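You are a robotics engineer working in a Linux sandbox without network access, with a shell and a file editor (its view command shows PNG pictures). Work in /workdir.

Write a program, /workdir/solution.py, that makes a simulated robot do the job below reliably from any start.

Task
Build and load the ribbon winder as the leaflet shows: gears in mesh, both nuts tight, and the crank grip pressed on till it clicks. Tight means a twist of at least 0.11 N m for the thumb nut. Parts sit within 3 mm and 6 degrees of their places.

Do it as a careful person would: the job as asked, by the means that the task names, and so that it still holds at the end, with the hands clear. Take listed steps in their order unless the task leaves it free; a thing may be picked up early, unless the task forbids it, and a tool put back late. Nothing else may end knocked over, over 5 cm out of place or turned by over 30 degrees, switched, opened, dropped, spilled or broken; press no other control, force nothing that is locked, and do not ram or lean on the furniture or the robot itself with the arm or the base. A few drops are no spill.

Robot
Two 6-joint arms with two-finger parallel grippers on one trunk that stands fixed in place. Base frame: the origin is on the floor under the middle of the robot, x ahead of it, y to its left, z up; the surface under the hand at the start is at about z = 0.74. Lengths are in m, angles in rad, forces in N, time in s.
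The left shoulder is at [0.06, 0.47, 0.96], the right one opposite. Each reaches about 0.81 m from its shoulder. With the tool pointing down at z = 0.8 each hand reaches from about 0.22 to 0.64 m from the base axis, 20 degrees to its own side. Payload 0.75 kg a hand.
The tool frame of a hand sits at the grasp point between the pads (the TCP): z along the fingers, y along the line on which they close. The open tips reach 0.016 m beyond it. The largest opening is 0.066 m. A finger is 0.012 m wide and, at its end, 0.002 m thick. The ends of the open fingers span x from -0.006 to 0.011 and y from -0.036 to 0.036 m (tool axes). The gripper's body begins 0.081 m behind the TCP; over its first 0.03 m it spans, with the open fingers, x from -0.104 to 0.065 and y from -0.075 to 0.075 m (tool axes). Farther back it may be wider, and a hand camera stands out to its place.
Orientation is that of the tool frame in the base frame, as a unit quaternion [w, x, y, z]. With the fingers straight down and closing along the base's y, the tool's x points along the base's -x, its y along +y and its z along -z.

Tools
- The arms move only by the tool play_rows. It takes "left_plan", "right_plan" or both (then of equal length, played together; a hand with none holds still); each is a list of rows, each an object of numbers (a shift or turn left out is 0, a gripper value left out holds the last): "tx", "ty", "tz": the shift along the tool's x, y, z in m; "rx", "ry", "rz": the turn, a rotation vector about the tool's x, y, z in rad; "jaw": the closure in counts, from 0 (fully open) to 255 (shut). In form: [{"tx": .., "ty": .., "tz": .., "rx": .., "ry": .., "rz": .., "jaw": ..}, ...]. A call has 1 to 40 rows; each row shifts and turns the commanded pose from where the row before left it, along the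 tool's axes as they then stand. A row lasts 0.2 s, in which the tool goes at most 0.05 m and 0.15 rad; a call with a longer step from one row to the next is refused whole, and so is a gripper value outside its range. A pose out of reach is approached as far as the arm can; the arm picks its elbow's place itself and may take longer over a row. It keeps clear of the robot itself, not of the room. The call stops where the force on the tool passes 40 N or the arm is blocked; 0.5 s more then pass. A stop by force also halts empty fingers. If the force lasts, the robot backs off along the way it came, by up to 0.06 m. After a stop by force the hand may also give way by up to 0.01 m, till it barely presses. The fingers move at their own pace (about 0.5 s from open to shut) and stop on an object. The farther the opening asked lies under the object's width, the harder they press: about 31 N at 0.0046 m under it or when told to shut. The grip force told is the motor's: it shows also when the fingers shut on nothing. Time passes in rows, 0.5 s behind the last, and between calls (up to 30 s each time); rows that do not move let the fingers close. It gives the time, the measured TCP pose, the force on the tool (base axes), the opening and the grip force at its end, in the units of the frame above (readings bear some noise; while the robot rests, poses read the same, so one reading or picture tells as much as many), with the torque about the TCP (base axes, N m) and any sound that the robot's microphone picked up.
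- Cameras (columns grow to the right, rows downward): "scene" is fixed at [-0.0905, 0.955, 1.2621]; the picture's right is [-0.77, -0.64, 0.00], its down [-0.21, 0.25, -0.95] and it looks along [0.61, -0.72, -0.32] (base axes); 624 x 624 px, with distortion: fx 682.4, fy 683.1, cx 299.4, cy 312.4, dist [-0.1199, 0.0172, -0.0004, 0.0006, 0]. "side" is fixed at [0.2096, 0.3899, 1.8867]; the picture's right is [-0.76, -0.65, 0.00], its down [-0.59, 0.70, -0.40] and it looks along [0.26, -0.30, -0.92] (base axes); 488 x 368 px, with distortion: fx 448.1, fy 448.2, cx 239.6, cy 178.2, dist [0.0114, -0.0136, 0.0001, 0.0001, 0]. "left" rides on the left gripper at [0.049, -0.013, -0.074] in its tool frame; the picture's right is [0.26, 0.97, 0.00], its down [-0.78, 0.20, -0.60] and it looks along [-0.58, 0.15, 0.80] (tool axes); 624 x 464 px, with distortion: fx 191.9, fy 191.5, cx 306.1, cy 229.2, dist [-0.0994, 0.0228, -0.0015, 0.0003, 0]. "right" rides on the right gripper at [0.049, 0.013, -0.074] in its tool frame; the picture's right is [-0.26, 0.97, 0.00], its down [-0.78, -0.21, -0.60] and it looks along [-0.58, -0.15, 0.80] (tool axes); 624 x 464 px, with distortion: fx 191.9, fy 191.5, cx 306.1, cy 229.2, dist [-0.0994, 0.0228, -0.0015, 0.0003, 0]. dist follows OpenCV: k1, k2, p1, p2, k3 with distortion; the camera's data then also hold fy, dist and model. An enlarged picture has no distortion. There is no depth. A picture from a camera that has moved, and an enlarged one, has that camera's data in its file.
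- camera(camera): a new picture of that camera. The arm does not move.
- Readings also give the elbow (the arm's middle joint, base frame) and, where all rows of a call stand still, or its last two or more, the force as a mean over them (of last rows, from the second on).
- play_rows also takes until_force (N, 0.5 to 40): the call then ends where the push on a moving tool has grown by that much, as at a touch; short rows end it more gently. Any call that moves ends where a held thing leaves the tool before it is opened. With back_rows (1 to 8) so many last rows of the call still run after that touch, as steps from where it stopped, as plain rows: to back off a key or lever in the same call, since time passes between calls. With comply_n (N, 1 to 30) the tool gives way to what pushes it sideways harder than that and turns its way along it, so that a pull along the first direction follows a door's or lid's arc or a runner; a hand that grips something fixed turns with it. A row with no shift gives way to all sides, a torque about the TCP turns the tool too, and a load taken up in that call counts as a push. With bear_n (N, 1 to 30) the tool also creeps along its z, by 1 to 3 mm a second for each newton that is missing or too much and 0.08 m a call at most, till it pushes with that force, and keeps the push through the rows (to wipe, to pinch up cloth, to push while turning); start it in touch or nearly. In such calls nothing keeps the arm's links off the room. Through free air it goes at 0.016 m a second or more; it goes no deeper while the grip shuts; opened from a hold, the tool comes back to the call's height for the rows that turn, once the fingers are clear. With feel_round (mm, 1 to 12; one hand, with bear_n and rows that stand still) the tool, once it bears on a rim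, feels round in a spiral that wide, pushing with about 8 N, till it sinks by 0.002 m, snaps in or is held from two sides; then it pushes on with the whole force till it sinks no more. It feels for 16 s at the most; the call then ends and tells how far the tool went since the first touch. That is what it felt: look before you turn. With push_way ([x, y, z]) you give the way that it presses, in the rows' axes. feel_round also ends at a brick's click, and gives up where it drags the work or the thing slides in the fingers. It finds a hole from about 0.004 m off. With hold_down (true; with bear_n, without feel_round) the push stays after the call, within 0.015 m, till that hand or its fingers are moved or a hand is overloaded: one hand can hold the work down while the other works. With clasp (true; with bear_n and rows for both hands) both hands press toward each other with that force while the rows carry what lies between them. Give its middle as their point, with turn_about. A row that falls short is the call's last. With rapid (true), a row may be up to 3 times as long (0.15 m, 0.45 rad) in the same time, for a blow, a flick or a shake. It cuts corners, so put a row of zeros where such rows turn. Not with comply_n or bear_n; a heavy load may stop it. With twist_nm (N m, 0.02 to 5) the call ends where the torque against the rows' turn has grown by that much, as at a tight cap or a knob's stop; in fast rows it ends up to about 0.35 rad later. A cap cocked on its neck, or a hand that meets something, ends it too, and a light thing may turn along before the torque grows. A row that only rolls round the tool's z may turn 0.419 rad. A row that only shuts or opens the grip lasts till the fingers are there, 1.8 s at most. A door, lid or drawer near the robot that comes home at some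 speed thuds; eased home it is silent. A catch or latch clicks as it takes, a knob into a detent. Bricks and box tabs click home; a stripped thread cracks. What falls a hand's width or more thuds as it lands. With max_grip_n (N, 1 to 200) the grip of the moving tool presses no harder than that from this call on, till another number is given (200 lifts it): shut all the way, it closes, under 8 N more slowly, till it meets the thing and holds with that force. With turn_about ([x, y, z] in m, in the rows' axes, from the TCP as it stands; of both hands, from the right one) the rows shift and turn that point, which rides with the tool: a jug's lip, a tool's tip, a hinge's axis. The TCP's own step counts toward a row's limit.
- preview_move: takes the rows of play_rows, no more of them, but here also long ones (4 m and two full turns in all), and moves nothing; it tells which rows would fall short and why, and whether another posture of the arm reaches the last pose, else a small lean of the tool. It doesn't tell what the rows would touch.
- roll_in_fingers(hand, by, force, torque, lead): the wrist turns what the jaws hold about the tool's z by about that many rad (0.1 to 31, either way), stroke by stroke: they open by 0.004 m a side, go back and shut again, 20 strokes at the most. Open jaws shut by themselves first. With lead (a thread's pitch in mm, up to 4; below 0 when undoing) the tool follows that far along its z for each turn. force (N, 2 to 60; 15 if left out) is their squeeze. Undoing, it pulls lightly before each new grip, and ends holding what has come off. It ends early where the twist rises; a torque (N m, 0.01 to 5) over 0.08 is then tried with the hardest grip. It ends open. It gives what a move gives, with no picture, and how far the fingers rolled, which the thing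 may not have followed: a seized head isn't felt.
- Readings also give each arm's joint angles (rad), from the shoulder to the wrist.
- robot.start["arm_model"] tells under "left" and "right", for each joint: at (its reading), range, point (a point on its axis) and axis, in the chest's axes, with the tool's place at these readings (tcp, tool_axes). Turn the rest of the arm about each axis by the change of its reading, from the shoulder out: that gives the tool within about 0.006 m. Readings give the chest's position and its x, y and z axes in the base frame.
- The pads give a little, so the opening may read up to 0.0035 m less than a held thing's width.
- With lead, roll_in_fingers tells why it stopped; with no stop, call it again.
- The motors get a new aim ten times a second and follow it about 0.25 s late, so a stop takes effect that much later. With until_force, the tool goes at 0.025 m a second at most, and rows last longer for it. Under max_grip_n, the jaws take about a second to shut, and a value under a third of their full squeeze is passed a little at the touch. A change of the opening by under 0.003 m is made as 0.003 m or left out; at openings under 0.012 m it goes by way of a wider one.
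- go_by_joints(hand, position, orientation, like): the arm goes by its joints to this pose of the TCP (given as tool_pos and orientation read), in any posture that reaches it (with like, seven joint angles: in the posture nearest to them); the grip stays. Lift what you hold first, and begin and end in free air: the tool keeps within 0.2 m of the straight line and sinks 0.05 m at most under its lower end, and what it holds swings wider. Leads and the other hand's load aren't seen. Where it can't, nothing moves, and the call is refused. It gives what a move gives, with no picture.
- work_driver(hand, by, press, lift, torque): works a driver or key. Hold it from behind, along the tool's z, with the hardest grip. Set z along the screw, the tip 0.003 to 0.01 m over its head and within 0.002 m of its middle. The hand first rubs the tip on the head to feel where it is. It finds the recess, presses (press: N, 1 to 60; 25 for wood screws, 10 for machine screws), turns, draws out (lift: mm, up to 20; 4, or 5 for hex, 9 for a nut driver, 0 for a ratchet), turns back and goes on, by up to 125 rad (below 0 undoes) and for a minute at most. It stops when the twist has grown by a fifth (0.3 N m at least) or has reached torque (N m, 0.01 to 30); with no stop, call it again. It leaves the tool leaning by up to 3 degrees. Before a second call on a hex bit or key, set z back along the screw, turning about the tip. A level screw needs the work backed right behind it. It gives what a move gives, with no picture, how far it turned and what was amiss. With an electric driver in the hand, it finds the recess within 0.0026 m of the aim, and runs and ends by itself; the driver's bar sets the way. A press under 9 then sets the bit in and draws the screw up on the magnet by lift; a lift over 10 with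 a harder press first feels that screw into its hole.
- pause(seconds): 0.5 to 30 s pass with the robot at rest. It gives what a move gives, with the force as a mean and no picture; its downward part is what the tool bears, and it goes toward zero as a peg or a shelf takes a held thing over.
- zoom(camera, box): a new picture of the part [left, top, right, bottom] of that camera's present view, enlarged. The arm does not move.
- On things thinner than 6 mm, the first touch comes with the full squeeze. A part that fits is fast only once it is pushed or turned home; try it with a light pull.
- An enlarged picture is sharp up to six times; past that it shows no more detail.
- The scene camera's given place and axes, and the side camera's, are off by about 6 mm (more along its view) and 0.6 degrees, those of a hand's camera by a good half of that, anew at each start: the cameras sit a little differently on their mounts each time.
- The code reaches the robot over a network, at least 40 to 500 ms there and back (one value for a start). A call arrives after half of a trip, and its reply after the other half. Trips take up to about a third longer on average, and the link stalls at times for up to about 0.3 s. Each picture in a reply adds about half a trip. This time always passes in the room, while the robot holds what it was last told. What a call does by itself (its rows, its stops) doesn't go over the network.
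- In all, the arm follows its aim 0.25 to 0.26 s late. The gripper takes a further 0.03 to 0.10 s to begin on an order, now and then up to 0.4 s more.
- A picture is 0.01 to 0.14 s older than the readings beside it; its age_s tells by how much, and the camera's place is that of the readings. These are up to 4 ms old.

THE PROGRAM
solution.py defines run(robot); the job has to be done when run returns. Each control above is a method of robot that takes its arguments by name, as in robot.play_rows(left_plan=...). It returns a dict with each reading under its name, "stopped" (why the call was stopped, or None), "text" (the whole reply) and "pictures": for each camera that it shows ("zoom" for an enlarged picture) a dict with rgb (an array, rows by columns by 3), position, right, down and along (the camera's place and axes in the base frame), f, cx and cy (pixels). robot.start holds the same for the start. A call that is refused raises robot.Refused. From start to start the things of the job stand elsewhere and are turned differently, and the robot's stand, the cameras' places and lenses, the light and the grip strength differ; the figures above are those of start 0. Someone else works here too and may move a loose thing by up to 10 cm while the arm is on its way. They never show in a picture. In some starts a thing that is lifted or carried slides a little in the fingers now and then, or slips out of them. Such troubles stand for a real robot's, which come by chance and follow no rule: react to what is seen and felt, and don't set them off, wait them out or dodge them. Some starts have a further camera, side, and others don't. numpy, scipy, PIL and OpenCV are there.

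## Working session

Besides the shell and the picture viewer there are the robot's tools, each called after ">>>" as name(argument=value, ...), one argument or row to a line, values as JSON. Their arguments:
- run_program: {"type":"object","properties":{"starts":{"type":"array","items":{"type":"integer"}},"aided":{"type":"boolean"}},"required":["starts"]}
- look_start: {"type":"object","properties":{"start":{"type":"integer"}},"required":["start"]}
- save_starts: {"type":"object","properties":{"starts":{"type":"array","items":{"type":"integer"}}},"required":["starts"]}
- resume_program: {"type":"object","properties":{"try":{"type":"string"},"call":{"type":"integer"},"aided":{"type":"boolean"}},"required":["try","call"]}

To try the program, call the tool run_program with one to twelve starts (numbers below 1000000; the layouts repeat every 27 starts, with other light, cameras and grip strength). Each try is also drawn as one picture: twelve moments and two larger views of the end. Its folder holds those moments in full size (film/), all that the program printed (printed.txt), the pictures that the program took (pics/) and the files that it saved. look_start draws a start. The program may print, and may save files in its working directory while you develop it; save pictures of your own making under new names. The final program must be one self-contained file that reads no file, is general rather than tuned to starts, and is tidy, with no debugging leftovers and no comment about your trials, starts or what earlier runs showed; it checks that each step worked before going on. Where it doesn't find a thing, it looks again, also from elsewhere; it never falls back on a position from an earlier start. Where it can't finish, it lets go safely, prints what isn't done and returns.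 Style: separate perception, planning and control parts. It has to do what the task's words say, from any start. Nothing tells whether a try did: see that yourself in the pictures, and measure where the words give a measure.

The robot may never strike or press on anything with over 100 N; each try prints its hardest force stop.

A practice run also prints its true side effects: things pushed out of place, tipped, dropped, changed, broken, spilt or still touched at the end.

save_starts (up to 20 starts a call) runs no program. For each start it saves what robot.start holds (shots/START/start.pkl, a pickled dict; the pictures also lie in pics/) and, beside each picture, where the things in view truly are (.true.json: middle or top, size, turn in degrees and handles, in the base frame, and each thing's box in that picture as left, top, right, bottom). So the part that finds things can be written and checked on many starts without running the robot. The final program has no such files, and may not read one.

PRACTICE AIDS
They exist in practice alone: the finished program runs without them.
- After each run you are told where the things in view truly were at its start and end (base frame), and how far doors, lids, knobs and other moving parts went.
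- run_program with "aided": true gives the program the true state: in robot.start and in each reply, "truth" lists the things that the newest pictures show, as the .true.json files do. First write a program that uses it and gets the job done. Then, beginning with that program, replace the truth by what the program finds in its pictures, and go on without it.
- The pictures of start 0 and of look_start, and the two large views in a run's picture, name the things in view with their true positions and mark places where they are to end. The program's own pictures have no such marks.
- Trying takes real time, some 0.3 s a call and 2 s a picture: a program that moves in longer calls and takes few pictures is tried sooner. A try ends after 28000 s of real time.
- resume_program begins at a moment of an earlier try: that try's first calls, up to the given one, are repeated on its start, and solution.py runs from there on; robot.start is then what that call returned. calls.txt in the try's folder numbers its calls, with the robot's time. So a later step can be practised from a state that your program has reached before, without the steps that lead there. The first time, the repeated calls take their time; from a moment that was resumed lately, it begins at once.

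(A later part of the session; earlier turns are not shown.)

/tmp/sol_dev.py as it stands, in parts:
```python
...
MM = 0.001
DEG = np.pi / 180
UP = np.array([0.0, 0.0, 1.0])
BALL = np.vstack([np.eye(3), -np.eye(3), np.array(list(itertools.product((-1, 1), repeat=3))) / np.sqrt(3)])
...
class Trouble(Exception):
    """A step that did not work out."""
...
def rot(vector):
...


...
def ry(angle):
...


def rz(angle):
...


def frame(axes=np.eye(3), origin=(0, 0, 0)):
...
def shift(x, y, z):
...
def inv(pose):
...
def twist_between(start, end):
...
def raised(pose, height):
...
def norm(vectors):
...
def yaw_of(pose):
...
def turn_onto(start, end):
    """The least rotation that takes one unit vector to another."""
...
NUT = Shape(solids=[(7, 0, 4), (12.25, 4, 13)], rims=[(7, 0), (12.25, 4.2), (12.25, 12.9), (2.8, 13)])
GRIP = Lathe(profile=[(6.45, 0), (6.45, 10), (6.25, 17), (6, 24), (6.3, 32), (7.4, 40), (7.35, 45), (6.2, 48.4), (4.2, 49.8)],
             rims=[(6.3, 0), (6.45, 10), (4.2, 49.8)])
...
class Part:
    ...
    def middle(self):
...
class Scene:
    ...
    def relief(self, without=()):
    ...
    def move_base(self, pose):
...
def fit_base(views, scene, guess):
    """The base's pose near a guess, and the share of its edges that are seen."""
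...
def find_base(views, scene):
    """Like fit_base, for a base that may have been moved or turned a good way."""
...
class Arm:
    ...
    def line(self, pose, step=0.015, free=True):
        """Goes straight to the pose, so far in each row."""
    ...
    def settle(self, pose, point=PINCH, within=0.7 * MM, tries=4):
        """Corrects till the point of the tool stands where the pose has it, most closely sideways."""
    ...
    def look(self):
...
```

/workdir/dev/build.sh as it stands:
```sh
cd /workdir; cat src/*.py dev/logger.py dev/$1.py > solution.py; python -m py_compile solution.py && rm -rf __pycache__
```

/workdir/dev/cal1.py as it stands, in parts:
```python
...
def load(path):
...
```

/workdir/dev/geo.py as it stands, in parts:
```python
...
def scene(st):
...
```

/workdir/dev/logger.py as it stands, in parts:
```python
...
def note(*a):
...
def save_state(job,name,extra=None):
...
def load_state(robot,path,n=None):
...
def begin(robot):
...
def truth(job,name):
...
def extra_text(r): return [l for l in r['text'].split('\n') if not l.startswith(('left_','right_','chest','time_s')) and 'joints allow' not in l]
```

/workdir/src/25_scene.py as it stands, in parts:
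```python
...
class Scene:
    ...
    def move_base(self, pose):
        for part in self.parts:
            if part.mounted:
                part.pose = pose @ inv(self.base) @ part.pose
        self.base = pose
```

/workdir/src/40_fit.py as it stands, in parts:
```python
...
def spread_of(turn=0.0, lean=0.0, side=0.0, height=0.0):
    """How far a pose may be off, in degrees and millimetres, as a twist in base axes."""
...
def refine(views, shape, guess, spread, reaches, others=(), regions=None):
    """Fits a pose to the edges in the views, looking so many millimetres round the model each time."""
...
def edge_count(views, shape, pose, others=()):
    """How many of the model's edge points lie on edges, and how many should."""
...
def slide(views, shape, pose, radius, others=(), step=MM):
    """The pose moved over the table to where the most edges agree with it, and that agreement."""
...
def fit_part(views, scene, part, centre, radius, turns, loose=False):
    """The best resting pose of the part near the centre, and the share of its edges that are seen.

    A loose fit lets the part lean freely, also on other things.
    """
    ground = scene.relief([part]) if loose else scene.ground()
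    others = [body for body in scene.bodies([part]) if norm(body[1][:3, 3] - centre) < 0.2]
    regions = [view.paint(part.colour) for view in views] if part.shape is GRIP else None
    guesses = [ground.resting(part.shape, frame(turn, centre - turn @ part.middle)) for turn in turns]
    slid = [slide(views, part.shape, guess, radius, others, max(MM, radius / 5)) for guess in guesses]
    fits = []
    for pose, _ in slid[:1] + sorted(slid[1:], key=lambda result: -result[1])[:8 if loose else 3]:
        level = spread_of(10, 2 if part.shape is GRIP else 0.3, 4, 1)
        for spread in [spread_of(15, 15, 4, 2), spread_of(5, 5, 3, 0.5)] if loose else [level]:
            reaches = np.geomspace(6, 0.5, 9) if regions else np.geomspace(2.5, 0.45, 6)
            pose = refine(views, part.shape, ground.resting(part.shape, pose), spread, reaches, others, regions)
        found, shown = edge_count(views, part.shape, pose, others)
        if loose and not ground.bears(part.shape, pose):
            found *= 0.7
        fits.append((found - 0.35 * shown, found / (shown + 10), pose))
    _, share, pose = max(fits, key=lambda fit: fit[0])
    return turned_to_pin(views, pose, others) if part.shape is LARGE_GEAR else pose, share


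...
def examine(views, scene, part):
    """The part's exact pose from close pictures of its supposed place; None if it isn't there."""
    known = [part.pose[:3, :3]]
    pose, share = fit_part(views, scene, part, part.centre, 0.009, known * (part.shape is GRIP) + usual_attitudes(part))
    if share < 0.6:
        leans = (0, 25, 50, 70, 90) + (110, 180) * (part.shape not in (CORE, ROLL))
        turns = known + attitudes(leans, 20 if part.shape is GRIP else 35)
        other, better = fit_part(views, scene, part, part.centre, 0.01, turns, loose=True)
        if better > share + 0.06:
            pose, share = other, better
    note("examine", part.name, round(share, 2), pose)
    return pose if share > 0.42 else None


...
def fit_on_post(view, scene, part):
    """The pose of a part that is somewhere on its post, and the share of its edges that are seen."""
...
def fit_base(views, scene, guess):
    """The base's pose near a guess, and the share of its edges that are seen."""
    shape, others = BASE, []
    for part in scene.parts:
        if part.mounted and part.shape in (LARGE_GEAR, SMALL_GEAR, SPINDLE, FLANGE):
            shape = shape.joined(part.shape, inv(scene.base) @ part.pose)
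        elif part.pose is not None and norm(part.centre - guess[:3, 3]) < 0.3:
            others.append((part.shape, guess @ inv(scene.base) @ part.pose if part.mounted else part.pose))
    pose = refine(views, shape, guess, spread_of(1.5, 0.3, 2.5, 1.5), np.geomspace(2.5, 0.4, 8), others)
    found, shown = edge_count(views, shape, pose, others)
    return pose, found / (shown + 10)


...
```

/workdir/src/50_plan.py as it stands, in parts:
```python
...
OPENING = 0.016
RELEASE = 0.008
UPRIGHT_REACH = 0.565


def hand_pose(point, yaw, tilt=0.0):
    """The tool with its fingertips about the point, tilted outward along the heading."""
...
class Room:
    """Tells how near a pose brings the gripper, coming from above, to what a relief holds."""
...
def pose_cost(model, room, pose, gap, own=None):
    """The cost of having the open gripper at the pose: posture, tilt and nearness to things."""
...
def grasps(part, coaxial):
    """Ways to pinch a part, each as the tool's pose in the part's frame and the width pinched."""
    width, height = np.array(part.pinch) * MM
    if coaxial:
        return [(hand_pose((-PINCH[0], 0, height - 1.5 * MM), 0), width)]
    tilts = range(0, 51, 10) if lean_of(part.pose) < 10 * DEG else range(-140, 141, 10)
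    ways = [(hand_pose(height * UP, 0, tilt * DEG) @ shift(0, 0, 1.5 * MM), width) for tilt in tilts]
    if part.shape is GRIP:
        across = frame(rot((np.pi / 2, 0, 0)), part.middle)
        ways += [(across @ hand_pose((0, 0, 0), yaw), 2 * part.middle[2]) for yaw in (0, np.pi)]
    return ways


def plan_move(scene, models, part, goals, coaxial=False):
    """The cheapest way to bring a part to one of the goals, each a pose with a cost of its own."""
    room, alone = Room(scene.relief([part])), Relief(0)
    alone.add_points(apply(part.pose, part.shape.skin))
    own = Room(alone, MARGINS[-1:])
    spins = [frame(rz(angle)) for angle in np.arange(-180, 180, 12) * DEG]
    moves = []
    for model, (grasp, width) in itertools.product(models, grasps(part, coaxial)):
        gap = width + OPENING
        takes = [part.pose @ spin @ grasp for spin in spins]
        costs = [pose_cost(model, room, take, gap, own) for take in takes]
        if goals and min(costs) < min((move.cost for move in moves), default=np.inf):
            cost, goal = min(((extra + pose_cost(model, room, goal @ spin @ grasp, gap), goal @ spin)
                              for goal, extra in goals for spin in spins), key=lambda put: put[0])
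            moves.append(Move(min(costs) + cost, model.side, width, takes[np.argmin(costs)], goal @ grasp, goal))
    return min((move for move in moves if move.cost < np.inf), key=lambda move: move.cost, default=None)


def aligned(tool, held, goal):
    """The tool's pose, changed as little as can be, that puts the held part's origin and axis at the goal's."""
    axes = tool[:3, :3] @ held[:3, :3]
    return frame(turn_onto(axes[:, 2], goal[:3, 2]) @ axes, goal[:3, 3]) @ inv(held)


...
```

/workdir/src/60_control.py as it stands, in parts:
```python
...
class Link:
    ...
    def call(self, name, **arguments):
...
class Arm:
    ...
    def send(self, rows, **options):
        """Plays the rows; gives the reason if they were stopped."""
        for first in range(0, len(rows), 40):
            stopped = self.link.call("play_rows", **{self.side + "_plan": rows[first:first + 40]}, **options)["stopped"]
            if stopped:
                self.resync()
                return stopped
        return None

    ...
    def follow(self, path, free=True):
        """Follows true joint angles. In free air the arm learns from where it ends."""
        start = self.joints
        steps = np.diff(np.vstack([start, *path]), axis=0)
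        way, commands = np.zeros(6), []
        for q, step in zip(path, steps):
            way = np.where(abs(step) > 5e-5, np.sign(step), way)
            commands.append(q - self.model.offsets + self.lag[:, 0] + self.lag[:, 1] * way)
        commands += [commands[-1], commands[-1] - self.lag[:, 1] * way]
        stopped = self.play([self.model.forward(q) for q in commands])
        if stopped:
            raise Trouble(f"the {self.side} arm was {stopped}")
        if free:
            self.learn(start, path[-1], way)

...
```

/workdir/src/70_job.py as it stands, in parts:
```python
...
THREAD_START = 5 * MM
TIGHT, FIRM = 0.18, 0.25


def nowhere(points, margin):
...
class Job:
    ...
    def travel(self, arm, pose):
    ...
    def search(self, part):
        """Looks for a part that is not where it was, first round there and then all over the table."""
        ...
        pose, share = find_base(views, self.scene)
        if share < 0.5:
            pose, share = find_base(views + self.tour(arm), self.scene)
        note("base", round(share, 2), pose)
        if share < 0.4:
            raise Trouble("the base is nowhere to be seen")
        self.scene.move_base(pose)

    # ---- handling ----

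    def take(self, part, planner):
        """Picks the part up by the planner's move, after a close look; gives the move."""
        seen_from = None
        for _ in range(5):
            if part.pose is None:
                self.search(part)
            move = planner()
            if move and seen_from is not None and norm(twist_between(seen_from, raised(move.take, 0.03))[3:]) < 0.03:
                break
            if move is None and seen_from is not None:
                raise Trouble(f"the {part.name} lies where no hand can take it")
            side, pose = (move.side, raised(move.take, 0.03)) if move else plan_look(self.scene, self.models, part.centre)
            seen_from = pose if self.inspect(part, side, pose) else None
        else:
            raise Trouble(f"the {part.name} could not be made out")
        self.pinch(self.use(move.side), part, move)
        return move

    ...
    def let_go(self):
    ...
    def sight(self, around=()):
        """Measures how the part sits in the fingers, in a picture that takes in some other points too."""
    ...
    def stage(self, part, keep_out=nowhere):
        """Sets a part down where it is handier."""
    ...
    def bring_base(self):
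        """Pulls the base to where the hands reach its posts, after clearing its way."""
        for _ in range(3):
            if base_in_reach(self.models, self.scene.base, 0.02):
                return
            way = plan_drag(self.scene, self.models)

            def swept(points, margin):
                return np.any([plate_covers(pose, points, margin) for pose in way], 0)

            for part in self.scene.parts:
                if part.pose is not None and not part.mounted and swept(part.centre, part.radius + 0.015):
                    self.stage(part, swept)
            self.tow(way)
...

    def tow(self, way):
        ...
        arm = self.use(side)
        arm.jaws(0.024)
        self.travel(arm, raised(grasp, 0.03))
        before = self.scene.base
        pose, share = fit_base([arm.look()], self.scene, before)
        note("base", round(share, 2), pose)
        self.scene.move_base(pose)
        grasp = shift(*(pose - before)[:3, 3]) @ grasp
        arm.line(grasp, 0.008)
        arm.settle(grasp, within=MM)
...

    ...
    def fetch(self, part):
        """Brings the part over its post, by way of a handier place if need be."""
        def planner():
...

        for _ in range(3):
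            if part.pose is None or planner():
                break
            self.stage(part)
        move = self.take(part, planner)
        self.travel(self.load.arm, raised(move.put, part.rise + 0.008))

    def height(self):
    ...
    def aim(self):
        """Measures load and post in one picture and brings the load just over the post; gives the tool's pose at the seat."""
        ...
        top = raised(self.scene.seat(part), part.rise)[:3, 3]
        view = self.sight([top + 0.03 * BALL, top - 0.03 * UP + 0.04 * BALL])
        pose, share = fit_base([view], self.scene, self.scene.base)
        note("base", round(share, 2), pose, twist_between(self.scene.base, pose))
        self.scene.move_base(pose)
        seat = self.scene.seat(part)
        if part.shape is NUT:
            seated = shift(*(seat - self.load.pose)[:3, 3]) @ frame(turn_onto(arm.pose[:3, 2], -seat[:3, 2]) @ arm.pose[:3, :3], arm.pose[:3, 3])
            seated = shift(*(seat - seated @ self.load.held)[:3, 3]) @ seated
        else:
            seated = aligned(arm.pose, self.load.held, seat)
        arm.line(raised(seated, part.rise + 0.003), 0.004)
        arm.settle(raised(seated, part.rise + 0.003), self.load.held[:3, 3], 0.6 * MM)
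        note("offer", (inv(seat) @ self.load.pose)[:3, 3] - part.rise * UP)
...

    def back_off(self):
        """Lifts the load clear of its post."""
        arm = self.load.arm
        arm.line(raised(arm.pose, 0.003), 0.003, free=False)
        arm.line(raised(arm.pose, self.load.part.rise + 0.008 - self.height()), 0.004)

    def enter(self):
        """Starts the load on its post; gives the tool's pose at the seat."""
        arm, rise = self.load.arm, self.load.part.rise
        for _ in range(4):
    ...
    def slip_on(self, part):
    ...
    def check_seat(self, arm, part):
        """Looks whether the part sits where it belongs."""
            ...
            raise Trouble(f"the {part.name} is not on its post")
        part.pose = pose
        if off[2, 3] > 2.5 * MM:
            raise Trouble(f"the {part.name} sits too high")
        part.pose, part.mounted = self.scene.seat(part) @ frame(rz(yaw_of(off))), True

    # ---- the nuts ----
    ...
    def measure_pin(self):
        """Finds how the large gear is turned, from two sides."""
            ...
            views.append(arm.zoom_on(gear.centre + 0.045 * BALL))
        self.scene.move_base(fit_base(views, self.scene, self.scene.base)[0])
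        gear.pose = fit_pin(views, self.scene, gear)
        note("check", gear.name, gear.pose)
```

View /tmp/a.png

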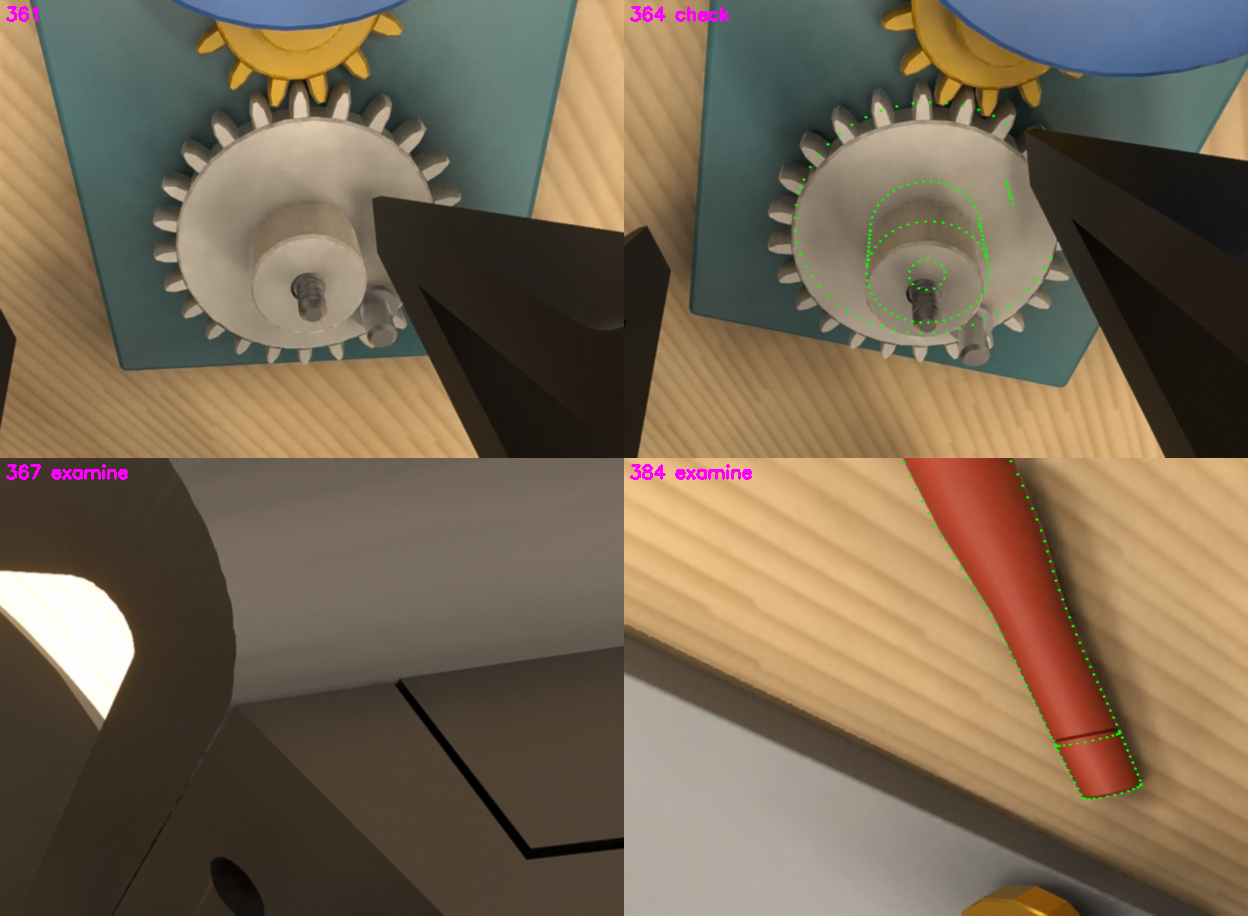

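```bash
cd /workdir; cat dev/trace.py; python - <<'E'
import sys; sys.path.insert(0,'dev')
from load import *
L=pickle.load(open('runs/025_start1/log.pkl','rb'))
for n,a,r in L[:22]:
    if n=='play_rows': print(n,[ (k,len(v)) if isinstance(v,list) else (k,v) for k,v in a.items()],r['stopped'],np.round(r['right_tool_pos'],3),np.round(r['right_joint angles'],2),[l for l in r['text'].split('\n') if not l.startswith(('left_','right_','chest','time_s'))])
    else: print(n, a if n!='note' else a[0])
E
```

```text
from load import *
M,V,poses,L=load_views(sys.argv[1]);lo,hi=map(int,sys.argv[2:4]);n=n0(L);h=sys.argv[4];name=sys.argv[5] if len(sys.argv)>5 else None
for nm,a,r in L:
    if nm in('note','start'): continue
    n+=1
    if lo<=n<=hi and 'time_s' in r:
        t=[(*x['centre'],x.get('yaw'),x.get('tilt')) for x in r.get('truth',[]) if x['name']==name];T=M[h].true_pose(r)
        print(n,nm[:5],r['time_s'],np.round(apply(T,PINCH)/MM,1),'%.1f'%(np.arccos(-T[2,2])/DEG),r[h+'_finger_gap'],r[h+'_gripper_force'],r[h+'_wrist_force'],*t,r['stopped'] or '')
start {}
pause {}
note n0
note cal
play_rows [('right_plan', 1), ('max_grip_n', 200)] None [ 0.32 -0.06  0.83] [0.97 0.59 0.   1.5  0.08 1.03 3.06] ["right joints allow a turn about the tool's z of: [0.0, -6.109]"]
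play_rows [('right_plan', 40)] None [ 0.32 -0.06  0.83] [0.97 0.59 0.   1.5  0.09 1.03 3.06] ['right hand out of reach, approached as far as the arm can: row 1 (row 1: joint 6 at its end (1 is at the shoulder); short by 0.002 m and 0.122 rad)', "right joints allow a turn about the tool's z of: [0.0, -6.109]"]
play_rows [('right_plan', 8)] None [ 0.32 -0.06  0.81] [0.97 0.63 0.   1.51 0.11 0.96 2.97] ["right joints allow a turn about the tool's z of: [0.0, -5.934]"]
zoom {'camera': 'right', 'box': [251, 128, 428, 259]}
play_rows [('right_plan', 40)] None [ 0.32 -0.06  0.81] [0.96 0.63 0.   1.51 0.11 0.96 3.06] ['right hand out of reach, approached as far as the arm can: row 2 (row 2: joint 6 at its end (1 is at the shoulder); short by 0.002 m and 0.122 rad)', "right joints allow a turn about the tool's z of: [0.0, -6.109]"]
play_rows [('right_plan', 9)] None [ 0.32 -0.06  0.79] [0.96 0.65 0.   1.52 0.1  0.92 2.64] ["right joints allow a turn about the tool's z of: [0.349, -5.585]"]
zoom {'camera': 'right', 'box': [242, 146, 421, 279]}
note check
note -
note state
play_rows [('right_plan', 1), ('max_grip_n', 200)] None [ 0.32 -0.06  0.79] [0.96 0.65 0.   1.52 0.11 0.92 2.64] ["right joints allow a turn about the tool's z of: [0.349, -5.585]"]
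play_rows [('right_plan', 39)] None [ 0.32 -0.06  0.79] [0.96 0.65 0.   1.52 0.13 0.95 3.05] ['right hand out of reach, approached as far as the arm can: row 4 (row 4: joint 6 at its end (1 is at the shoulder); short by 0.002 m and 0.122 rad)', "right joints allow a turn about the tool's z of: [0.0, -6.109]"]
zoom {'camera': 'right', 'box': [449, 239, 553, 316]}
note examine
play_rows [('right_plan', 17)] None [ 0.32 -0.06  0.79] [0.96 0.65 0.   1.52 0.14 0.95 3.06] ['right hand out of reach, approached as far as the arm can: row 1 (row 1: joint 6 at its end (1 is at the shoulder); short by 0.014 m and 0.122 rad)', "right joints allow a turn about the tool's z of: [0.0, -6.109]"]
camera {'camera': 'right'}
play_rows [('right_plan', 23)] None [ 0.37 -0.31  0.85] [ 0.61  0.04  0.    2.38 -0.67  0.42  1.25] ["right joints allow a turn about the tool's z of: [1.745, -4.189]"]
camera {'camera': 'right'}
```

```bash
cd /workdir; python - <<'E'
import re
def sub(path,a,b,cnt=1):
    s=open(path).read(); assert s.count(a)>=1,(path,a); open(path,'w').write(s.replace(a,b,cnt))
sub('src/60_control.py','''            stopped = self.link.call("play_rows", **{self.side + "_plan": rows[first:first + 40]}, **options)["stopped"]
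            if stopped:
''','''            reply = self.link.call("play_rows", **{self.side + "_plan": rows[first:first + 40]}, **options)
            stopped = reply["stopped"] or ("the pose was out of reach" if "out of reach" in reply["text"] else None)
            if stopped:
''')
sub('src/60_control.py','''raise Trouble(f"the {self.side} arm was {stopped}")''','''raise Trouble(f"the {self.side} arm stopped: {stopped}")''')
# planning: putting what is held
sub('src/50_plan.py','''def plan_move(scene, models, part, goals, coaxial=False):''','''def cheapest_put(model, room, grasp, gap, goals):
    """The cost and the part's pose for the best of the goals, each a pose with a cost of its own."""
    return min(((extra + pose_cost(model, room, goal @ spin @ grasp, gap), goal @ spin)
                for goal, extra in goals for spin in SPINS), key=lambda put: put[0], default=(np.inf, None))


def plan_move(scene, models, part, goals, coaxial=False):''')
sub('src/50_plan.py','''    """The cheapest way to bring a part to one of the goals, each a pose with a cost of its own."""''','''    """The cheapest way to bring a part to one of the goals."""''')
sub('src/50_plan.py','''    spins = [frame(rz(angle)) for angle in np.arange(-180, 180, 12) * DEG]
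''','')
sub('src/50_plan.py','for spin in spins]\n','for spin in SPINS]\n')
sub('src/50_plan.py','''            cost, goal = min(((extra + pose_cost(model, room, goal @ spin @ grasp, gap), goal @ spin)
                              for goal, extra in goals for spin in spins), key=lambda put: put[0])
''','''            cost, goal = cheapest_put(model, room, grasp, gap, goals)
''')
sub('src/50_plan.py','''UPRIGHT_REACH = 0.565
''','''UPRIGHT_REACH = 0.565
SPINS = [frame(rz(angle)) for angle in np.arange(-180, 180, 12) * DEG]
''')
sub('src/50_plan.py','''def aligned(tool, held, goal):''','''def plan_put(scene, model, part, held, width, goals):
    """The tool's pose and the part's for bringing a part that is already held to one of the goals."""
    cost, goal = cheapest_put(model, Room(scene.relief([part])), inv(held), width + OPENING, goals)
    if cost == np.inf:
        raise Trouble(f"the {part.name} cannot be put down as it is held")
    return goal @ inv(held), goal


def aligned(tool, held, goal):''')
sub('src/40_fit.py','''    pose = refine(views, shape, guess, spread_of(1.5, 0.3, 2.5, 1.5), np.geomspace(2.5, 0.4, 8), others)
    found, shown = edge_count(views, shape, pose, others)
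    return pose, found / (shown + 10)
''','''    fits = []
    for start in (guess, slide(views, shape, guess, 0.008, others)[0]):
        pose = refine(views, shape, start, spread_of(1.5, 0.3, 2.5, 1.5), np.geomspace(2.5, 0.4, 8), others)
        found, shown = edge_count(views, shape, pose, others)
        fits.append((pose, found / (shown + 10)))
    return max(fits, key=lambda fit: fit[1])
''')
sub('src/40_fit.py','''    known = [part.pose[:3, :3]]
''','''    if part.mounted:
        pose, share = fit_on_post(views[0], scene, part)
        return pose if share > 0.35 else None
    known = [part.pose[:3, :3]]
''')
E
grep -n "def fit_pin" -A6 src/40_fit.py
```

```text
209:def fit_pin(views, scene, gear):
210-    """The pose of the mounted large gear, turned exactly as its pin shows."""
211-    others = [body for body in scene.bodies([gear]) if body[0] is not BASE]
212-    return turned_to_pin(views, gear.pose, others)
213-
214-
215-def fit_base(views, scene, guess):
```

```bash
cd /workdir; python - <<'E'
def sub(path,a,b,cnt=1):
    s=open(path).read(); assert s.count(a)>=1,(path,a); open(path,'w').write(s.replace(a,b,cnt))
J='src/70_job.py'
sub(J,'''    # ---- handling ----
''','''    def track_base(self, arm, view):
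        """Updates the base's pose from a picture, with a wider one if it isn't where it was."""
        pose, share = fit_base([view], self.scene, self.scene.base)
        if share < 0.4:
            pose, share = max((pose, share), find_base([view, arm.look()], self.scene), key=lambda fit: fit[1])
        note("base", round(share, 2), pose, twist_between(self.scene.base, pose))
        if share < 0.3:
            raise Trouble("the base is not where it was")
        self.scene.move_base(pose)

    # ---- handling ----
''')
sub(J,'''        pose, share = fit_base([arm.look()], self.scene, before)
        note("base", round(share, 2), pose)
        self.scene.move_base(pose)
        grasp = shift(*(pose - before)[:3, 3]) @ grasp
''','''        self.track_base(arm, arm.look())
        pose = self.scene.base
        grasp = shift(*(pose - before)[:3, 3]) @ grasp
''')
sub(J,'''        self.travel(arm, raised(grasp, 0.03))
        before = self.scene.base
        self.track_base(arm, arm.look())
        pose = self.scene.base
        grasp = shift(*(pose - before)[:3, 3]) @ grasp
''','''        self.travel(arm, raised(grasp, 0.05))
        before = self.scene.base
        self.track_base(arm, arm.look())
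        pose = self.scene.base
        if norm((pose - before)[:3, 3]) > 0.01:
            return
        grasp = shift(*(pose - before)[:3, 3]) @ grasp
        arm.line(raised(grasp, 0.04), 0.008)
''')
sub(J,'''        for _ in range(3):
            if base_in_reach''','''        for _ in range(5):
            if base_in_reach''')
sub(J,'''        self.travel(self.load.arm, raised(move.put, part.rise + 0.008))
''','''        arm = self.load.arm
        self.travel(arm, raised(move.put, HOVER - part.post[2] * MM))
        self.sight()
        self.track_base(arm, arm.look())
        put, _ = plan_put(self.scene, arm.model, part, self.load.held, move.width, [(self.scene.seat(part), 0)])
        self.travel(arm, raised(put, part.rise + 0.008))
''')
sub(J,'''        view = self.sight([top + 0.03 * BALL, top - 0.03 * UP + 0.04 * BALL])
        pose, share = fit_base([view], self.scene, self.scene.base)
        note("base", round(share, 2), pose, twist_between(self.scene.base, pose))
        self.scene.move_base(pose)
        seat = self.scene.seat(part)
        if part.shape is NUT:
            seated = shift(*(seat - self.load.pose)[:3, 3]) @ frame(turn_onto(arm.pose[:3, 2], -seat[:3, 2]) @ arm.pose[:3, :3], arm.pose[:3, 3])
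            seated = shift(*(seat - seated @ self.load.held)[:3, 3]) @ seated
        else:
            seated = aligned(arm.pose, self.load.held, seat)
        arm.line''','''        self.track_base(arm, self.sight([top + 0.03 * BALL, top - 0.03 * UP + 0.04 * BALL]))
        seat, held = self.scene.seat(part), self.load.held
        seated = aligned(arm.pose, frame(ry(np.pi), held[:3, 3]) if part.shape is NUT else held, seat)
        if part.shape is GRIP:
            arm.settle(raised(seated, part.rise + 0.018), held[:3, 3], MM)
        arm.line''')
sub(J,'''        arm.settle(raised(seated, part.rise + 0.003), self.load.held[:3, 3], 0.6 * MM)''','''        arm.settle(raised(seated, part.rise + 0.003), held[:3, 3], 0.6 * MM)''')
sub(J,'''        pose, share = fit_base([view], self.scene, self.scene.base)
        note("base", round(share, 2), pose, twist_between(self.scene.base, pose))
        self.scene.move_base(pose)
        pose, share = fit_on_post''','''        self.track_base(arm, view)
        pose, share = fit_on_post''')
sub(J,'''        part.pose = pose
        if off[2, 3] > 2.5 * MM:
            raise Trouble(f"the {part.name} sits too high")
        part.pose, part.mounted = self.scene.seat(part) @ frame(rz(yaw_of(off))), True
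''','''        part.pose, part.mounted = pose, True
        if off[2, 3] > 2.5 * MM:
            raise Trouble(f"the {part.name} sits too high")
        part.pose = self.scene.seat(part) @ frame(rz(yaw_of(off)))
''')
sub(J,'''TIGHT, FIRM = 0.18, 0.25
''','''TIGHT, FIRM = 0.18, 0.25
HOVER = 0.1
''')
sub(J,'''        self.scene.move_base(fit_base(views, self.scene, self.scene.base)[0])
''','''            self.track_base(arm, views[-1])
''')
sub(J,'''        self.travel(self.load.arm, raised''','''        self.travel(self.load.arm, raised''') if 0 else None
sub(J,'''            if part.pose is None or planner():
                break
            self.stage(part)''','''            if part.pose is None:
                self.search(part)
            if planner():
                break
            self.stage(part)''')
E
cat > dev/e18.py <<'E'
@guarded
def run(robot):
    job=begin(robot);P=job.scene.parts;g=P[0]
    job.bring_base();job.slip_on(g);save_state(job,'large')
    job.measure_pin();note(truth(job,g.name));save_state(job,'pin')
    job.fetch(P[7]);seated=job.aim();note(truth(job,P[7].name),truth(job,g.name),job.scene.seat(P[7]));L=job.load;arm=L.arm
    save_state(job,'offer',(L.arm.side,L.width,L.held,seated))
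    for d in (3,6,9,12,15,18,21,24,28):
        arm.line(raised(seated,(12-d)*MM),0.003,free=False)
        note('down',d,(inv(job.scene.seat(P[7]))@L.pose)[:3,3],arm.force,truth(job,P[7].name),extra_text(job.link.reply))
    job.let_go()
    job.check_seat(arm,P[7])
E
sh dev/build.sh e18
```

```text
(no output)
```

>>> run_program(
  starts=[1],
  aided=true,
)

```text
start 1: the program ran to its end; ended at 213 s after 107 calls; force stops 0; side effects: none; picture: runs/026_start1/film.png
truly, at the start (base frame, m): winder base middle [0.545, 0.011, 0.783], turned -114.0 degrees; large gear middle [0.615, -0.205, 0.766], turned -90.0 degrees; small gear middle [0.62, -0.31, 0.763], turned -90.0 degrees; geared spindle middle [0.62, 0.248, 0.785], turned -88.0 degrees; empty core middle [0.532, 0.243, 0.766], turned -96.0 degrees; top flange middle [0.616, 0.353, 0.76], turned -88.0 degrees; supply roll middle [0.537, 0.33, 0.766], turned -104.0 degrees; thumb nut middle [0.44, -0.257, 0.76], turned -3.0 degrees; thumb nut middle [0.532, -0.26, 0.76], turned -123.0 degrees; crank grip middle [0.385, -0.268, 0.747], turned -176.0 degrees; gear board middle [0.555, -0.25, 0.747], turned -90.0 degrees; spool board middle [0.553, 0.296, 0.747], turned -88.0 degrees
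truly, at the end (base frame, m): winder base middle [0.384, -0.023, 0.783], turned -104.0 degrees; large gear middle [0.367, -0.093, 0.765], turned -105.0 degrees; small gear middle [0.62, -0.31, 0.763], turned -90.0 degrees; geared spindle middle [0.62, 0.248, 0.785], turned -88.0 degrees; empty core middle [0.532, 0.243, 0.766], turned -96.0 degrees; top flange middle [0.616, 0.353, 0.76], turned -88.0 degrees; supply roll middle [0.537, 0.33, 0.766], turned -104.0 degrees; thumb nut middle [0.44, -0.257, 0.76], turned -3.0 degrees; thumb nut middle [0.532, -0.26, 0.76], turned -123.0 degrees; crank grip middle [0.369, -0.274, 0.747], turned 146.0 degrees; gear board middle [0.555, -0.25, 0.747], turned -90.0 degrees; hair clip box middle [0.31, -0.655, 0.756], turned -90.0 degrees; spool board middle [0.553, 0.296, 0.747], turned -88.0 degrees; satin petal box middle [0.21, -0.655, 0.755], turned -91.0 degrees; label feeder middle [0.441, -0.7, 0.777], turned -90.0 degrees
),job.scene.seat(P[7]));L=job.load;arm=L.arm
    ~~~~~~~~~^^^^^^
  File "solution.py", line 1796, in fetch
    self.stage(part)
    ~~~~~~~~~~^^^^^^
  File "solution.py", line 1742, in stage
    self.set_down(move.put, move.goal)
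    ~~~~~~~~~~~~~^^^^^^^^^^^^^^^^^^^^^
  File "solution.py", line 1730, in set_down
    self.travel(arm, raised(put, 0.015))
    ~~~~~~~~~~~^^^^^^^^^^^^^^^^^^^^^^^^^
  File "solution.py", line 1584, in travel
    arm.follow(plan_travel(arm.model, Room(self.scene.relief([part])), arm.pose, pose, arm.gap, points))
    ~~~~~~~~~~^^^^^^^^^^^^^^^^^^^^^^^^^^^^^^^^^^^^^^^^^^^^^^^^^^^^^^^^^^^^^^^^^^^^^^^^^^^^^^^^^^^^^^^^^^
  File "solution.py", line 1442, in follow
    raise Trouble(f"the {self.side} arm stopped: {stopped}")
<run_path>.Trouble: the right arm stopped: stopped in row 6 (right hand): the held thing left the tool; the commanded pose is now the measured one
```

```bash
cd /workdir; cut -c1-170 runs/026_start1/notes.txt; python dev/trace.py runs/026_start1 92 107 right 'crank grip' | cut -c1-200;  python dev/show.py runs/026_start1 60 107 0.7
```

```text
30 state survey
34 base 0.77 <541.0 8.2 741.9 y-114 l0.2> (0.1 0.1 0.0|-0.7 1.2 0.5)
38 gap 0.0059
58 base 0.77 <379.6 -24.8 742.4 y-104 l0.2>
61 examine large gear 0.6 <609.4 -208.9 756.7 y-91 l0.1>
69 take large gear (-0.1 -0.1 0.1|0.1 -0.3 -0.4)
71 gap 0.0207
74 held large gear 0.6 <364.6 -93.9 847.3 y-104 l0.4>
75 base 0.74 <379.7 -25.9 742.7 y-104 l0.4> (-0.1 0.1 0.0|0.1 -1.1 0.3)
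77 held large gear 0.58 <361.2 -95.1 799.0 y-104 l0.2>
77 base 0.79 <379.0 -25.6 742.0 y-104 l0.3> (0.4 0.1 -0.1|-0.7 0.3 -0.7)
80 offer [0.2 -0.1 3.0]
82 entry -8.906 [0.4 -0.1 -1.8]
83 slide [-1.0 0.8 16.5] [1.0 -0.9 -1.3]
84 slide [-0.7 0.8 10.1] [-0.8 -2.2 0.7]
85 slide [-0.5 0.5 1.6] [-2.9 -4.2 -2.3]
86 slide [-0.4 0.6 0.0] [-4.2 -4.1 6.6]
89 base 0.82 <379.5 -25.5 741.9 y-104 l0.5> (-0.0 0.2 0.1|0.5 0.1 -0.1)
89 check large gear 0.51 <362.1 -95.3 754.2 y-106 l0.4> <-0.5 0.3 -0.8 y-2 l0.8>
89 state large
92 base 0.62 <380.1 -24.9 742.5 y-104 l0.1> (-0.1 -0.4 -0.0|0.6 0.6 0.5)
94 base 0.58 <381.3 -25.4 741.1 y-104 l0.6> (0.5 -0.5 -0.1|1.3 -0.4 -1.4)
94 check large gear <363.2 -95.6 753.4 y-104 l0.6>
94 - [(0.367, -0.093, 0.765, -105.0, 0)]
94 state pin
97 examine crank grip 0.56 <398.9 -255.9 747.9 y-140 l88.9>
103 take crank grip (-0.1 -0.2 0.2|-0.1 -0.1 -2.8)
105 gap 0.0137
93 play_ 184.2 [361.8 -96.1 813.1] 0.2 0.0659 0.0 [0.3, -0.2, 0.0] (0.385, -0.268, 0.747, -176.0, 89) 
95 play_ 187.7 [362.  -95.7 813.4] 0.1 0.0659 0.1 [0.1, 2.2, -0.5] (0.385, -0.268, 0.747, -176.0, 89) 
96 play_ 191.2 [ 371.1 -273.7  778.7] 0.5 0.0659 0.1 [-0.1, 0.0, -0.5] (0.385, -0.268, 0.747, -176.0, 89) 
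98 play_ 196.7 [ 370.8 -273.4  779.2] 0.7 0.03 0.0 [-1.6, -0.9, -1.7] (0.385, -0.268, 0.747, -176.0, 89) 
99 play_ 199.1 [ 370.1 -278.3  759.8] 1.3 0.03 0.1 [-1.9, -1.7, -0.3] (0.385, -0.268, 0.747, -176.0, 89) 
100 play_ 200.5 [ 371.8 -277.7  760.5] 0.8 0.03 0.1 [3.5, 1.1, 0.2] (0.385, -0.268, 0.747, -176.0, 89) 
101 play_ 202.0 [ 370.7 -277.7  760.2] 1.1 0.03 0.1 [-1.3, -0.5, -0.7] (0.385, -0.268, 0.747, -176.0, 89) 
102 play_ 203.5 [ 370.9 -278.6  760.4] 1.0 0.03 0.1 [-1.2, 0.5, -1.1] (0.385, -0.268, 0.747, -176.0, 89) 
103 play_ 205.6 [ 371.1 -278.7  749.9] 1.2 0.03 0.1 [1.6, 0.6, -0.2] (0.385, -0.268, 0.747, -176.0, 89) 
104 play_ 207.1 [ 371.2 -278.6  747.7] 0.9 0.03 0.0 [1.3, 0.8, -0.8] (0.385, -0.268, 0.747, -176.0, 89) 
105 play_ 208.2 [ 371.1 -278.3  747.7] 0.9 0.0137 27.7 [-0.8, 0.4, 0.1] (0.385, -0.269, 0.747, 156.0, 88) 
106 play_ 210.2 [ 371.  -277.7  767.3] 0.9 0.0137 27.9 [2.6, 2.0, -0.9] (0.385, -0.268, 0.767, 151.0, 89) 
107 play_ 212.6 [ 368.7 -276.   807.1] 1.3 0.0 21.9 [0.0, 0.8, 0.4] (0.369, -0.274, 0.747, 146.0, 89) stopped in row 6 (right hand): the held thing left the tool; the commanded pose is now the measure
```

View /tmp/a.png

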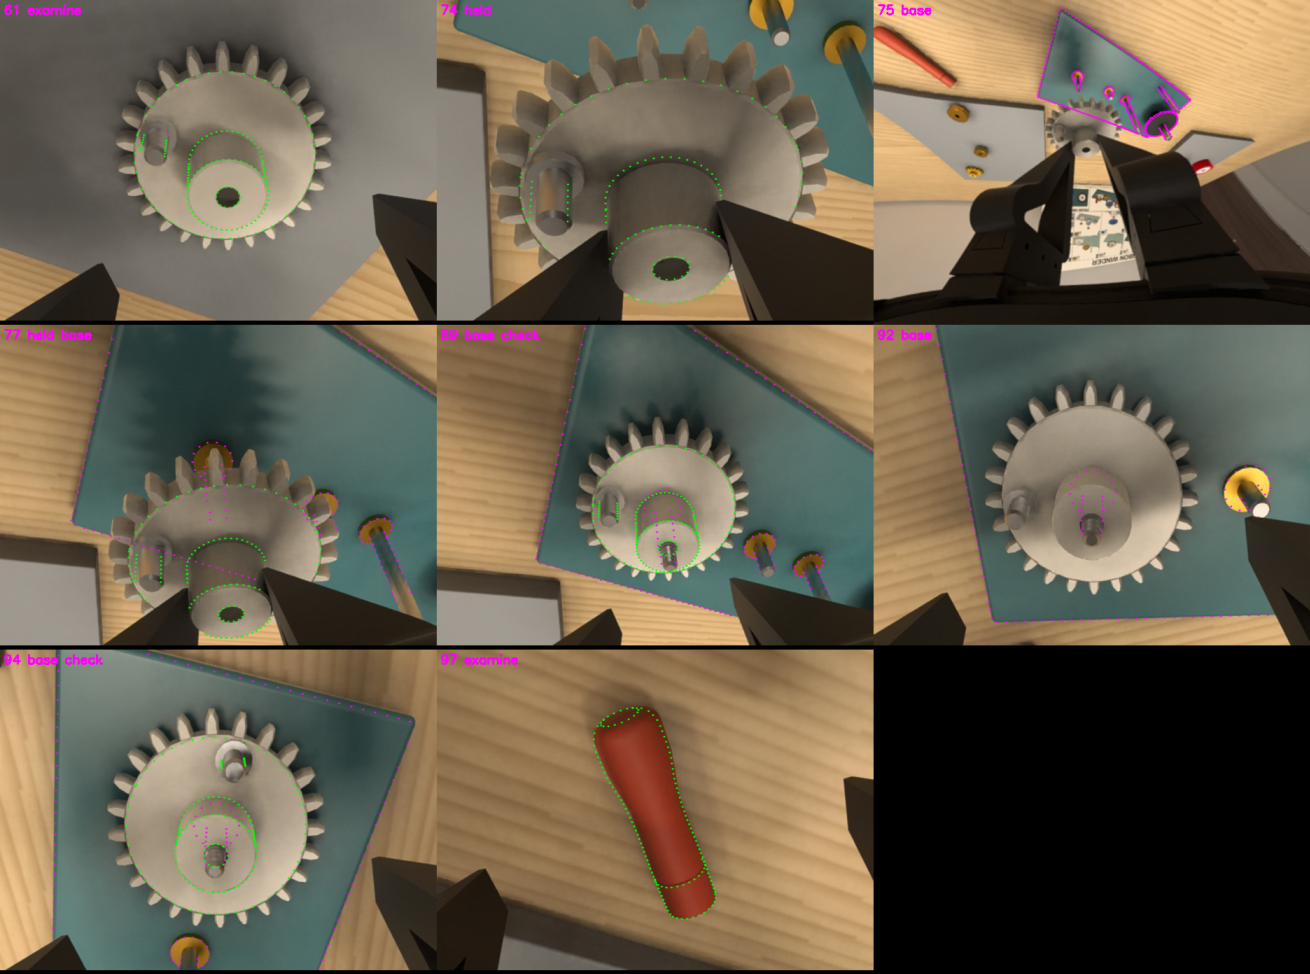

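```bash
cd /workdir; python - <<'E'
def sub(path,a,b,cnt=1):
    s=open(path).read(); assert s.count(a)>=1,(path,a); open(path,'w').write(s.replace(a,b,cnt))
sub('src/50_plan.py','''    ways = [(hand_pose(height * UP, 0, tilt * DEG) @ shift(0, 0, 1.5 * MM), width) for tilt in tilts]
    if part.shape is GRIP:
        across = frame(rot((np.pi / 2, 0, 0)), part.middle)
        ways += [(across @ hand_pose((0, 0, 0), yaw), 2 * part.middle[2]) for yaw in (0, np.pi)]
    return ways
''','''    if part.shape is not GRIP:
        return [(hand_pose(height * UP, 0, tilt * DEG) @ shift(0, 0, 1.5 * MM), width) for tilt in tilts]
    depths = np.interp(np.abs(np.abs(tilts) - 90), (0, 20, 50), (4.8, 3.7, 2.4)) * MM
    across = frame(rot((np.pi / 2, 0, 0)), part.middle)
    return ([(hand_pose(height * UP, 0, tilt * DEG) @ shift(0, 0, depth), width) for tilt, depth in zip(tilts, depths)]
            + [(across @ hand_pose(-3 * MM * UP, yaw), 2 * part.middle[2]) for yaw in (0, np.pi)])
''')
s=open('dev/e18.py').read()
s=s.replace("""job=begin(robot);P=job.scene.parts;g=P[0]
    job.bring_base();job.slip_on(g);save_state(job,'large')
    job.measure_pin();note(truth(job,g.name));save_state(job,'pin')
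""","""job=load_state(robot,'/workdir/runs/026_start1/state_pin.pkl');P=job.scene.parts;g=P[0]
""")
open('dev/e19.py','w').write(s)
E
sh dev/build.sh e19
```

```text
(no output)
```

>>> resume_program(
  try="026_start1",
  call=94,
  aided=true,
)

```text
start 1: the program ran to its end; ended at 217 s after 14 calls; force stops 0; side effects: winder grip is still touched; picture: runs/027_start1/film.png
truly, at the start (base frame, m): winder base middle [0.545, 0.011, 0.783], turned -114.0 degrees; large gear middle [0.615, -0.205, 0.766], turned -90.0 degrees; small gear middle [0.62, -0.31, 0.763], turned -90.0 degrees; geared spindle middle [0.62, 0.248, 0.785], turned -88.0 degrees; empty core middle [0.532, 0.243, 0.766], turned -96.0 degrees; top flange middle [0.616, 0.353, 0.76], turned -88.0 degrees; supply roll middle [0.537, 0.33, 0.766], turned -104.0 degrees; thumb nut middle [0.44, -0.257, 0.76], turned -3.0 degrees; thumb nut middle [0.532, -0.26, 0.76], turned -123.0 degrees; crank grip middle [0.385, -0.268, 0.747], turned -176.0 degrees; gear board middle [0.555, -0.25, 0.747], turned -90.0 degrees; spool board middle [0.553, 0.296, 0.747], turned -88.0 degrees
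truly, at the end (base frame, m): winder base middle [0.384, -0.023, 0.783], turned -104.0 degrees; large gear middle [0.367, -0.093, 0.765], turned -105.0 degrees; small gear middle [0.62, -0.31, 0.763], turned -90.0 degrees; geared spindle middle [0.62, 0.248, 0.785], turned -88.0 degrees; empty core middle [0.532, 0.243, 0.766], turned -96.0 degrees; top flange middle [0.616, 0.353, 0.76], turned -88.0 degrees; supply roll middle [0.537, 0.33, 0.766], turned -104.0 degrees; thumb nut middle [0.44, -0.257, 0.76], turned -3.0 degrees; thumb nut middle [0.532, -0.26, 0.76], turned -123.0 degrees; crank grip middle [0.271, -0.05, 0.75], turned -93.0 degrees; gear board middle [0.555, -0.25, 0.747], turned -90.0 degrees; spool board middle [0.553, 0.296, 0.747], turned -88.0 degrees
))
         ~^^^^^^^^^^^^^^^
  File "solution.py", line 2011, in run
    job.fetch(P[7]);seated=job.aim();note(truth(job,P[7].name),truth(job,g.name),job.scene.seat(P[7]));L=job.load;arm=L.arm
    ~~~~~~~~~^^^^^^
  File "solution.py", line 1797, in fetch
    self.stage(part)
    ~~~~~~~~~~^^^^^^
  File "solution.py", line 1743, in stage
    self.set_down(move.put, move.goal)
    ~~~~~~~~~~~~~^^^^^^^^^^^^^^^^^^^^^
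  File "solution.py", line 1734, in set_down
    arm.line(raised(put, 0.004), 0.006)
    ~~~~~~~~^^^^^^^^^^^^^^^^^^^^^^^^^^^
  File "solution.py", line 1461, in line
    self.follow(straight_path(self.model, self.pose, pose, step), free)
    ~~~~~~~~~~~^^^^^^^^^^^^^^^^^^^^^^^^^^^^^^^^^^^^^^^^^^^^^^^^^^^^^^^^
  File "solution.py", line 1443, in follow
    raise Trouble(f"the {self.side} arm stopped: {stopped}")
<run_path>.Trouble: the right arm stopped: the pose was out of reach
```

```bash
cd /workdir; cut -c1-170 runs/027_start1/notes.txt; python dev/trace.py runs/027_start1 100 110 right 'crank grip' | cut -c1-200;  python dev/show.py runs/027_start1 95 110 0.8; python - <<'E'
import pickle,numpy as np
L=pickle.load(open('runs/027_start1/log.pkl','rb'))
for n,a,r in L[-5:]:
    if n=='play_rows': print(n,[ (k,len(v)) if isinstance(v,list) else (k,v) for k,v in a.items()],r['stopped'],np.round(r['right_tool_pos'],3),np.round(r['right_joint angles'],2),[l for l in r['text'].split('\n') if not l.startswith(('left_','right_','chest','time_s'))])
print(L[0][2]['arm_model']['right']['range'])
E
```

```text
97 examine crank grip 0.62 <398.6 -256.0 747.6 y-141 l88.5>
102 take crank grip (-0.2 -0.0 -0.2|0.4 -0.4 -0.6)
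104 gap 0.0133
107 held crank grip 0.67 <285.2 -51.4 748.3 y-176 l72.2>
100 play_ 199.4 [ 370.4 -278.   759.6] 1.3 0.03 0.0 [3.8, 2.3, -1.0] (0.385, -0.268, 0.747, -176.0, 89) 
101 play_ 201.7 [ 369.  -278.9  745.4] 1.7 0.03 0.1 [1.0, -0.8, -1.5] (0.385, -0.268, 0.747, -176.0, 89) 
102 play_ 203.2 [ 370.1 -278.4  744.3] 1.3 0.03 0.1 [-1.3, 0.5, -1.2] (0.385, -0.268, 0.747, -176.0, 89) 
103 play_ 204.9 [ 370.6 -278.5  743.6] 1.4 0.03 0.0 [2.2, 1.7, -1.7] (0.385, -0.268, 0.747, -176.0, 89) 
104 play_ 205.9 [ 370.8 -278.5  743.6] 1.3 0.0133 28.1 [3.4, 2.4, 0.1] (0.385, -0.268, 0.747, 163.0, 88) 
105 play_ 208.0 [ 370.6 -277.5  763.7] 1.1 0.0133 27.8 [2.7, 2.2, -0.5] (0.385, -0.268, 0.767, 157.0, 89) 
106 play_ 213.4 [251.5 -51.  758.9] 0.5 0.0137 28.2 [-0.2, 1.1, -0.3] (0.267, -0.049, 0.754, -157.0, 71) 
108 play_ 217.2 [255.1 -52.1 751.1] 15.8 0.0137 27.9 [3.6, 6.8, -2.1] (0.271, -0.05, 0.75, -93.0, 90) 
play_rows [('right_plan', 7)] None [ 0.378 -0.27   0.779] [ 0.56  0.43  0.    2.02  0.01  0.68 -0.11] ["right joints allow a turn about the tool's z of: [3.142, -2.967]"]
play_rows [('right_plan', 23)] None [ 0.256 -0.044  0.775] [1.13 0.65 0.   1.6  0.02 0.86 1.15] ["right joints allow a turn about the tool's z of: [1.92, -4.189]"]
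play_rows [('right_plan', 14)] None [ 0.251 -0.045  0.767] [ 1.25  0.63  0.    1.71 -0.37  0.72  1.55] ["right hand out of reach, approached as far as the arm can: row 11 (row 11: the arm would meet the robot's body; short by 0.015 m and 0.035 rad)", "right joints allow a turn about the tool's z of: [0.524, 0.0]"]
[[-3.05433, 3.05433], [-1.81514, 1.22173], [0.0, 0.0], [0.03491, 3.10669], [-3.05433, 3.05433], [-1.8326, 2.19911], [-3.05433, 3.05433]]
```

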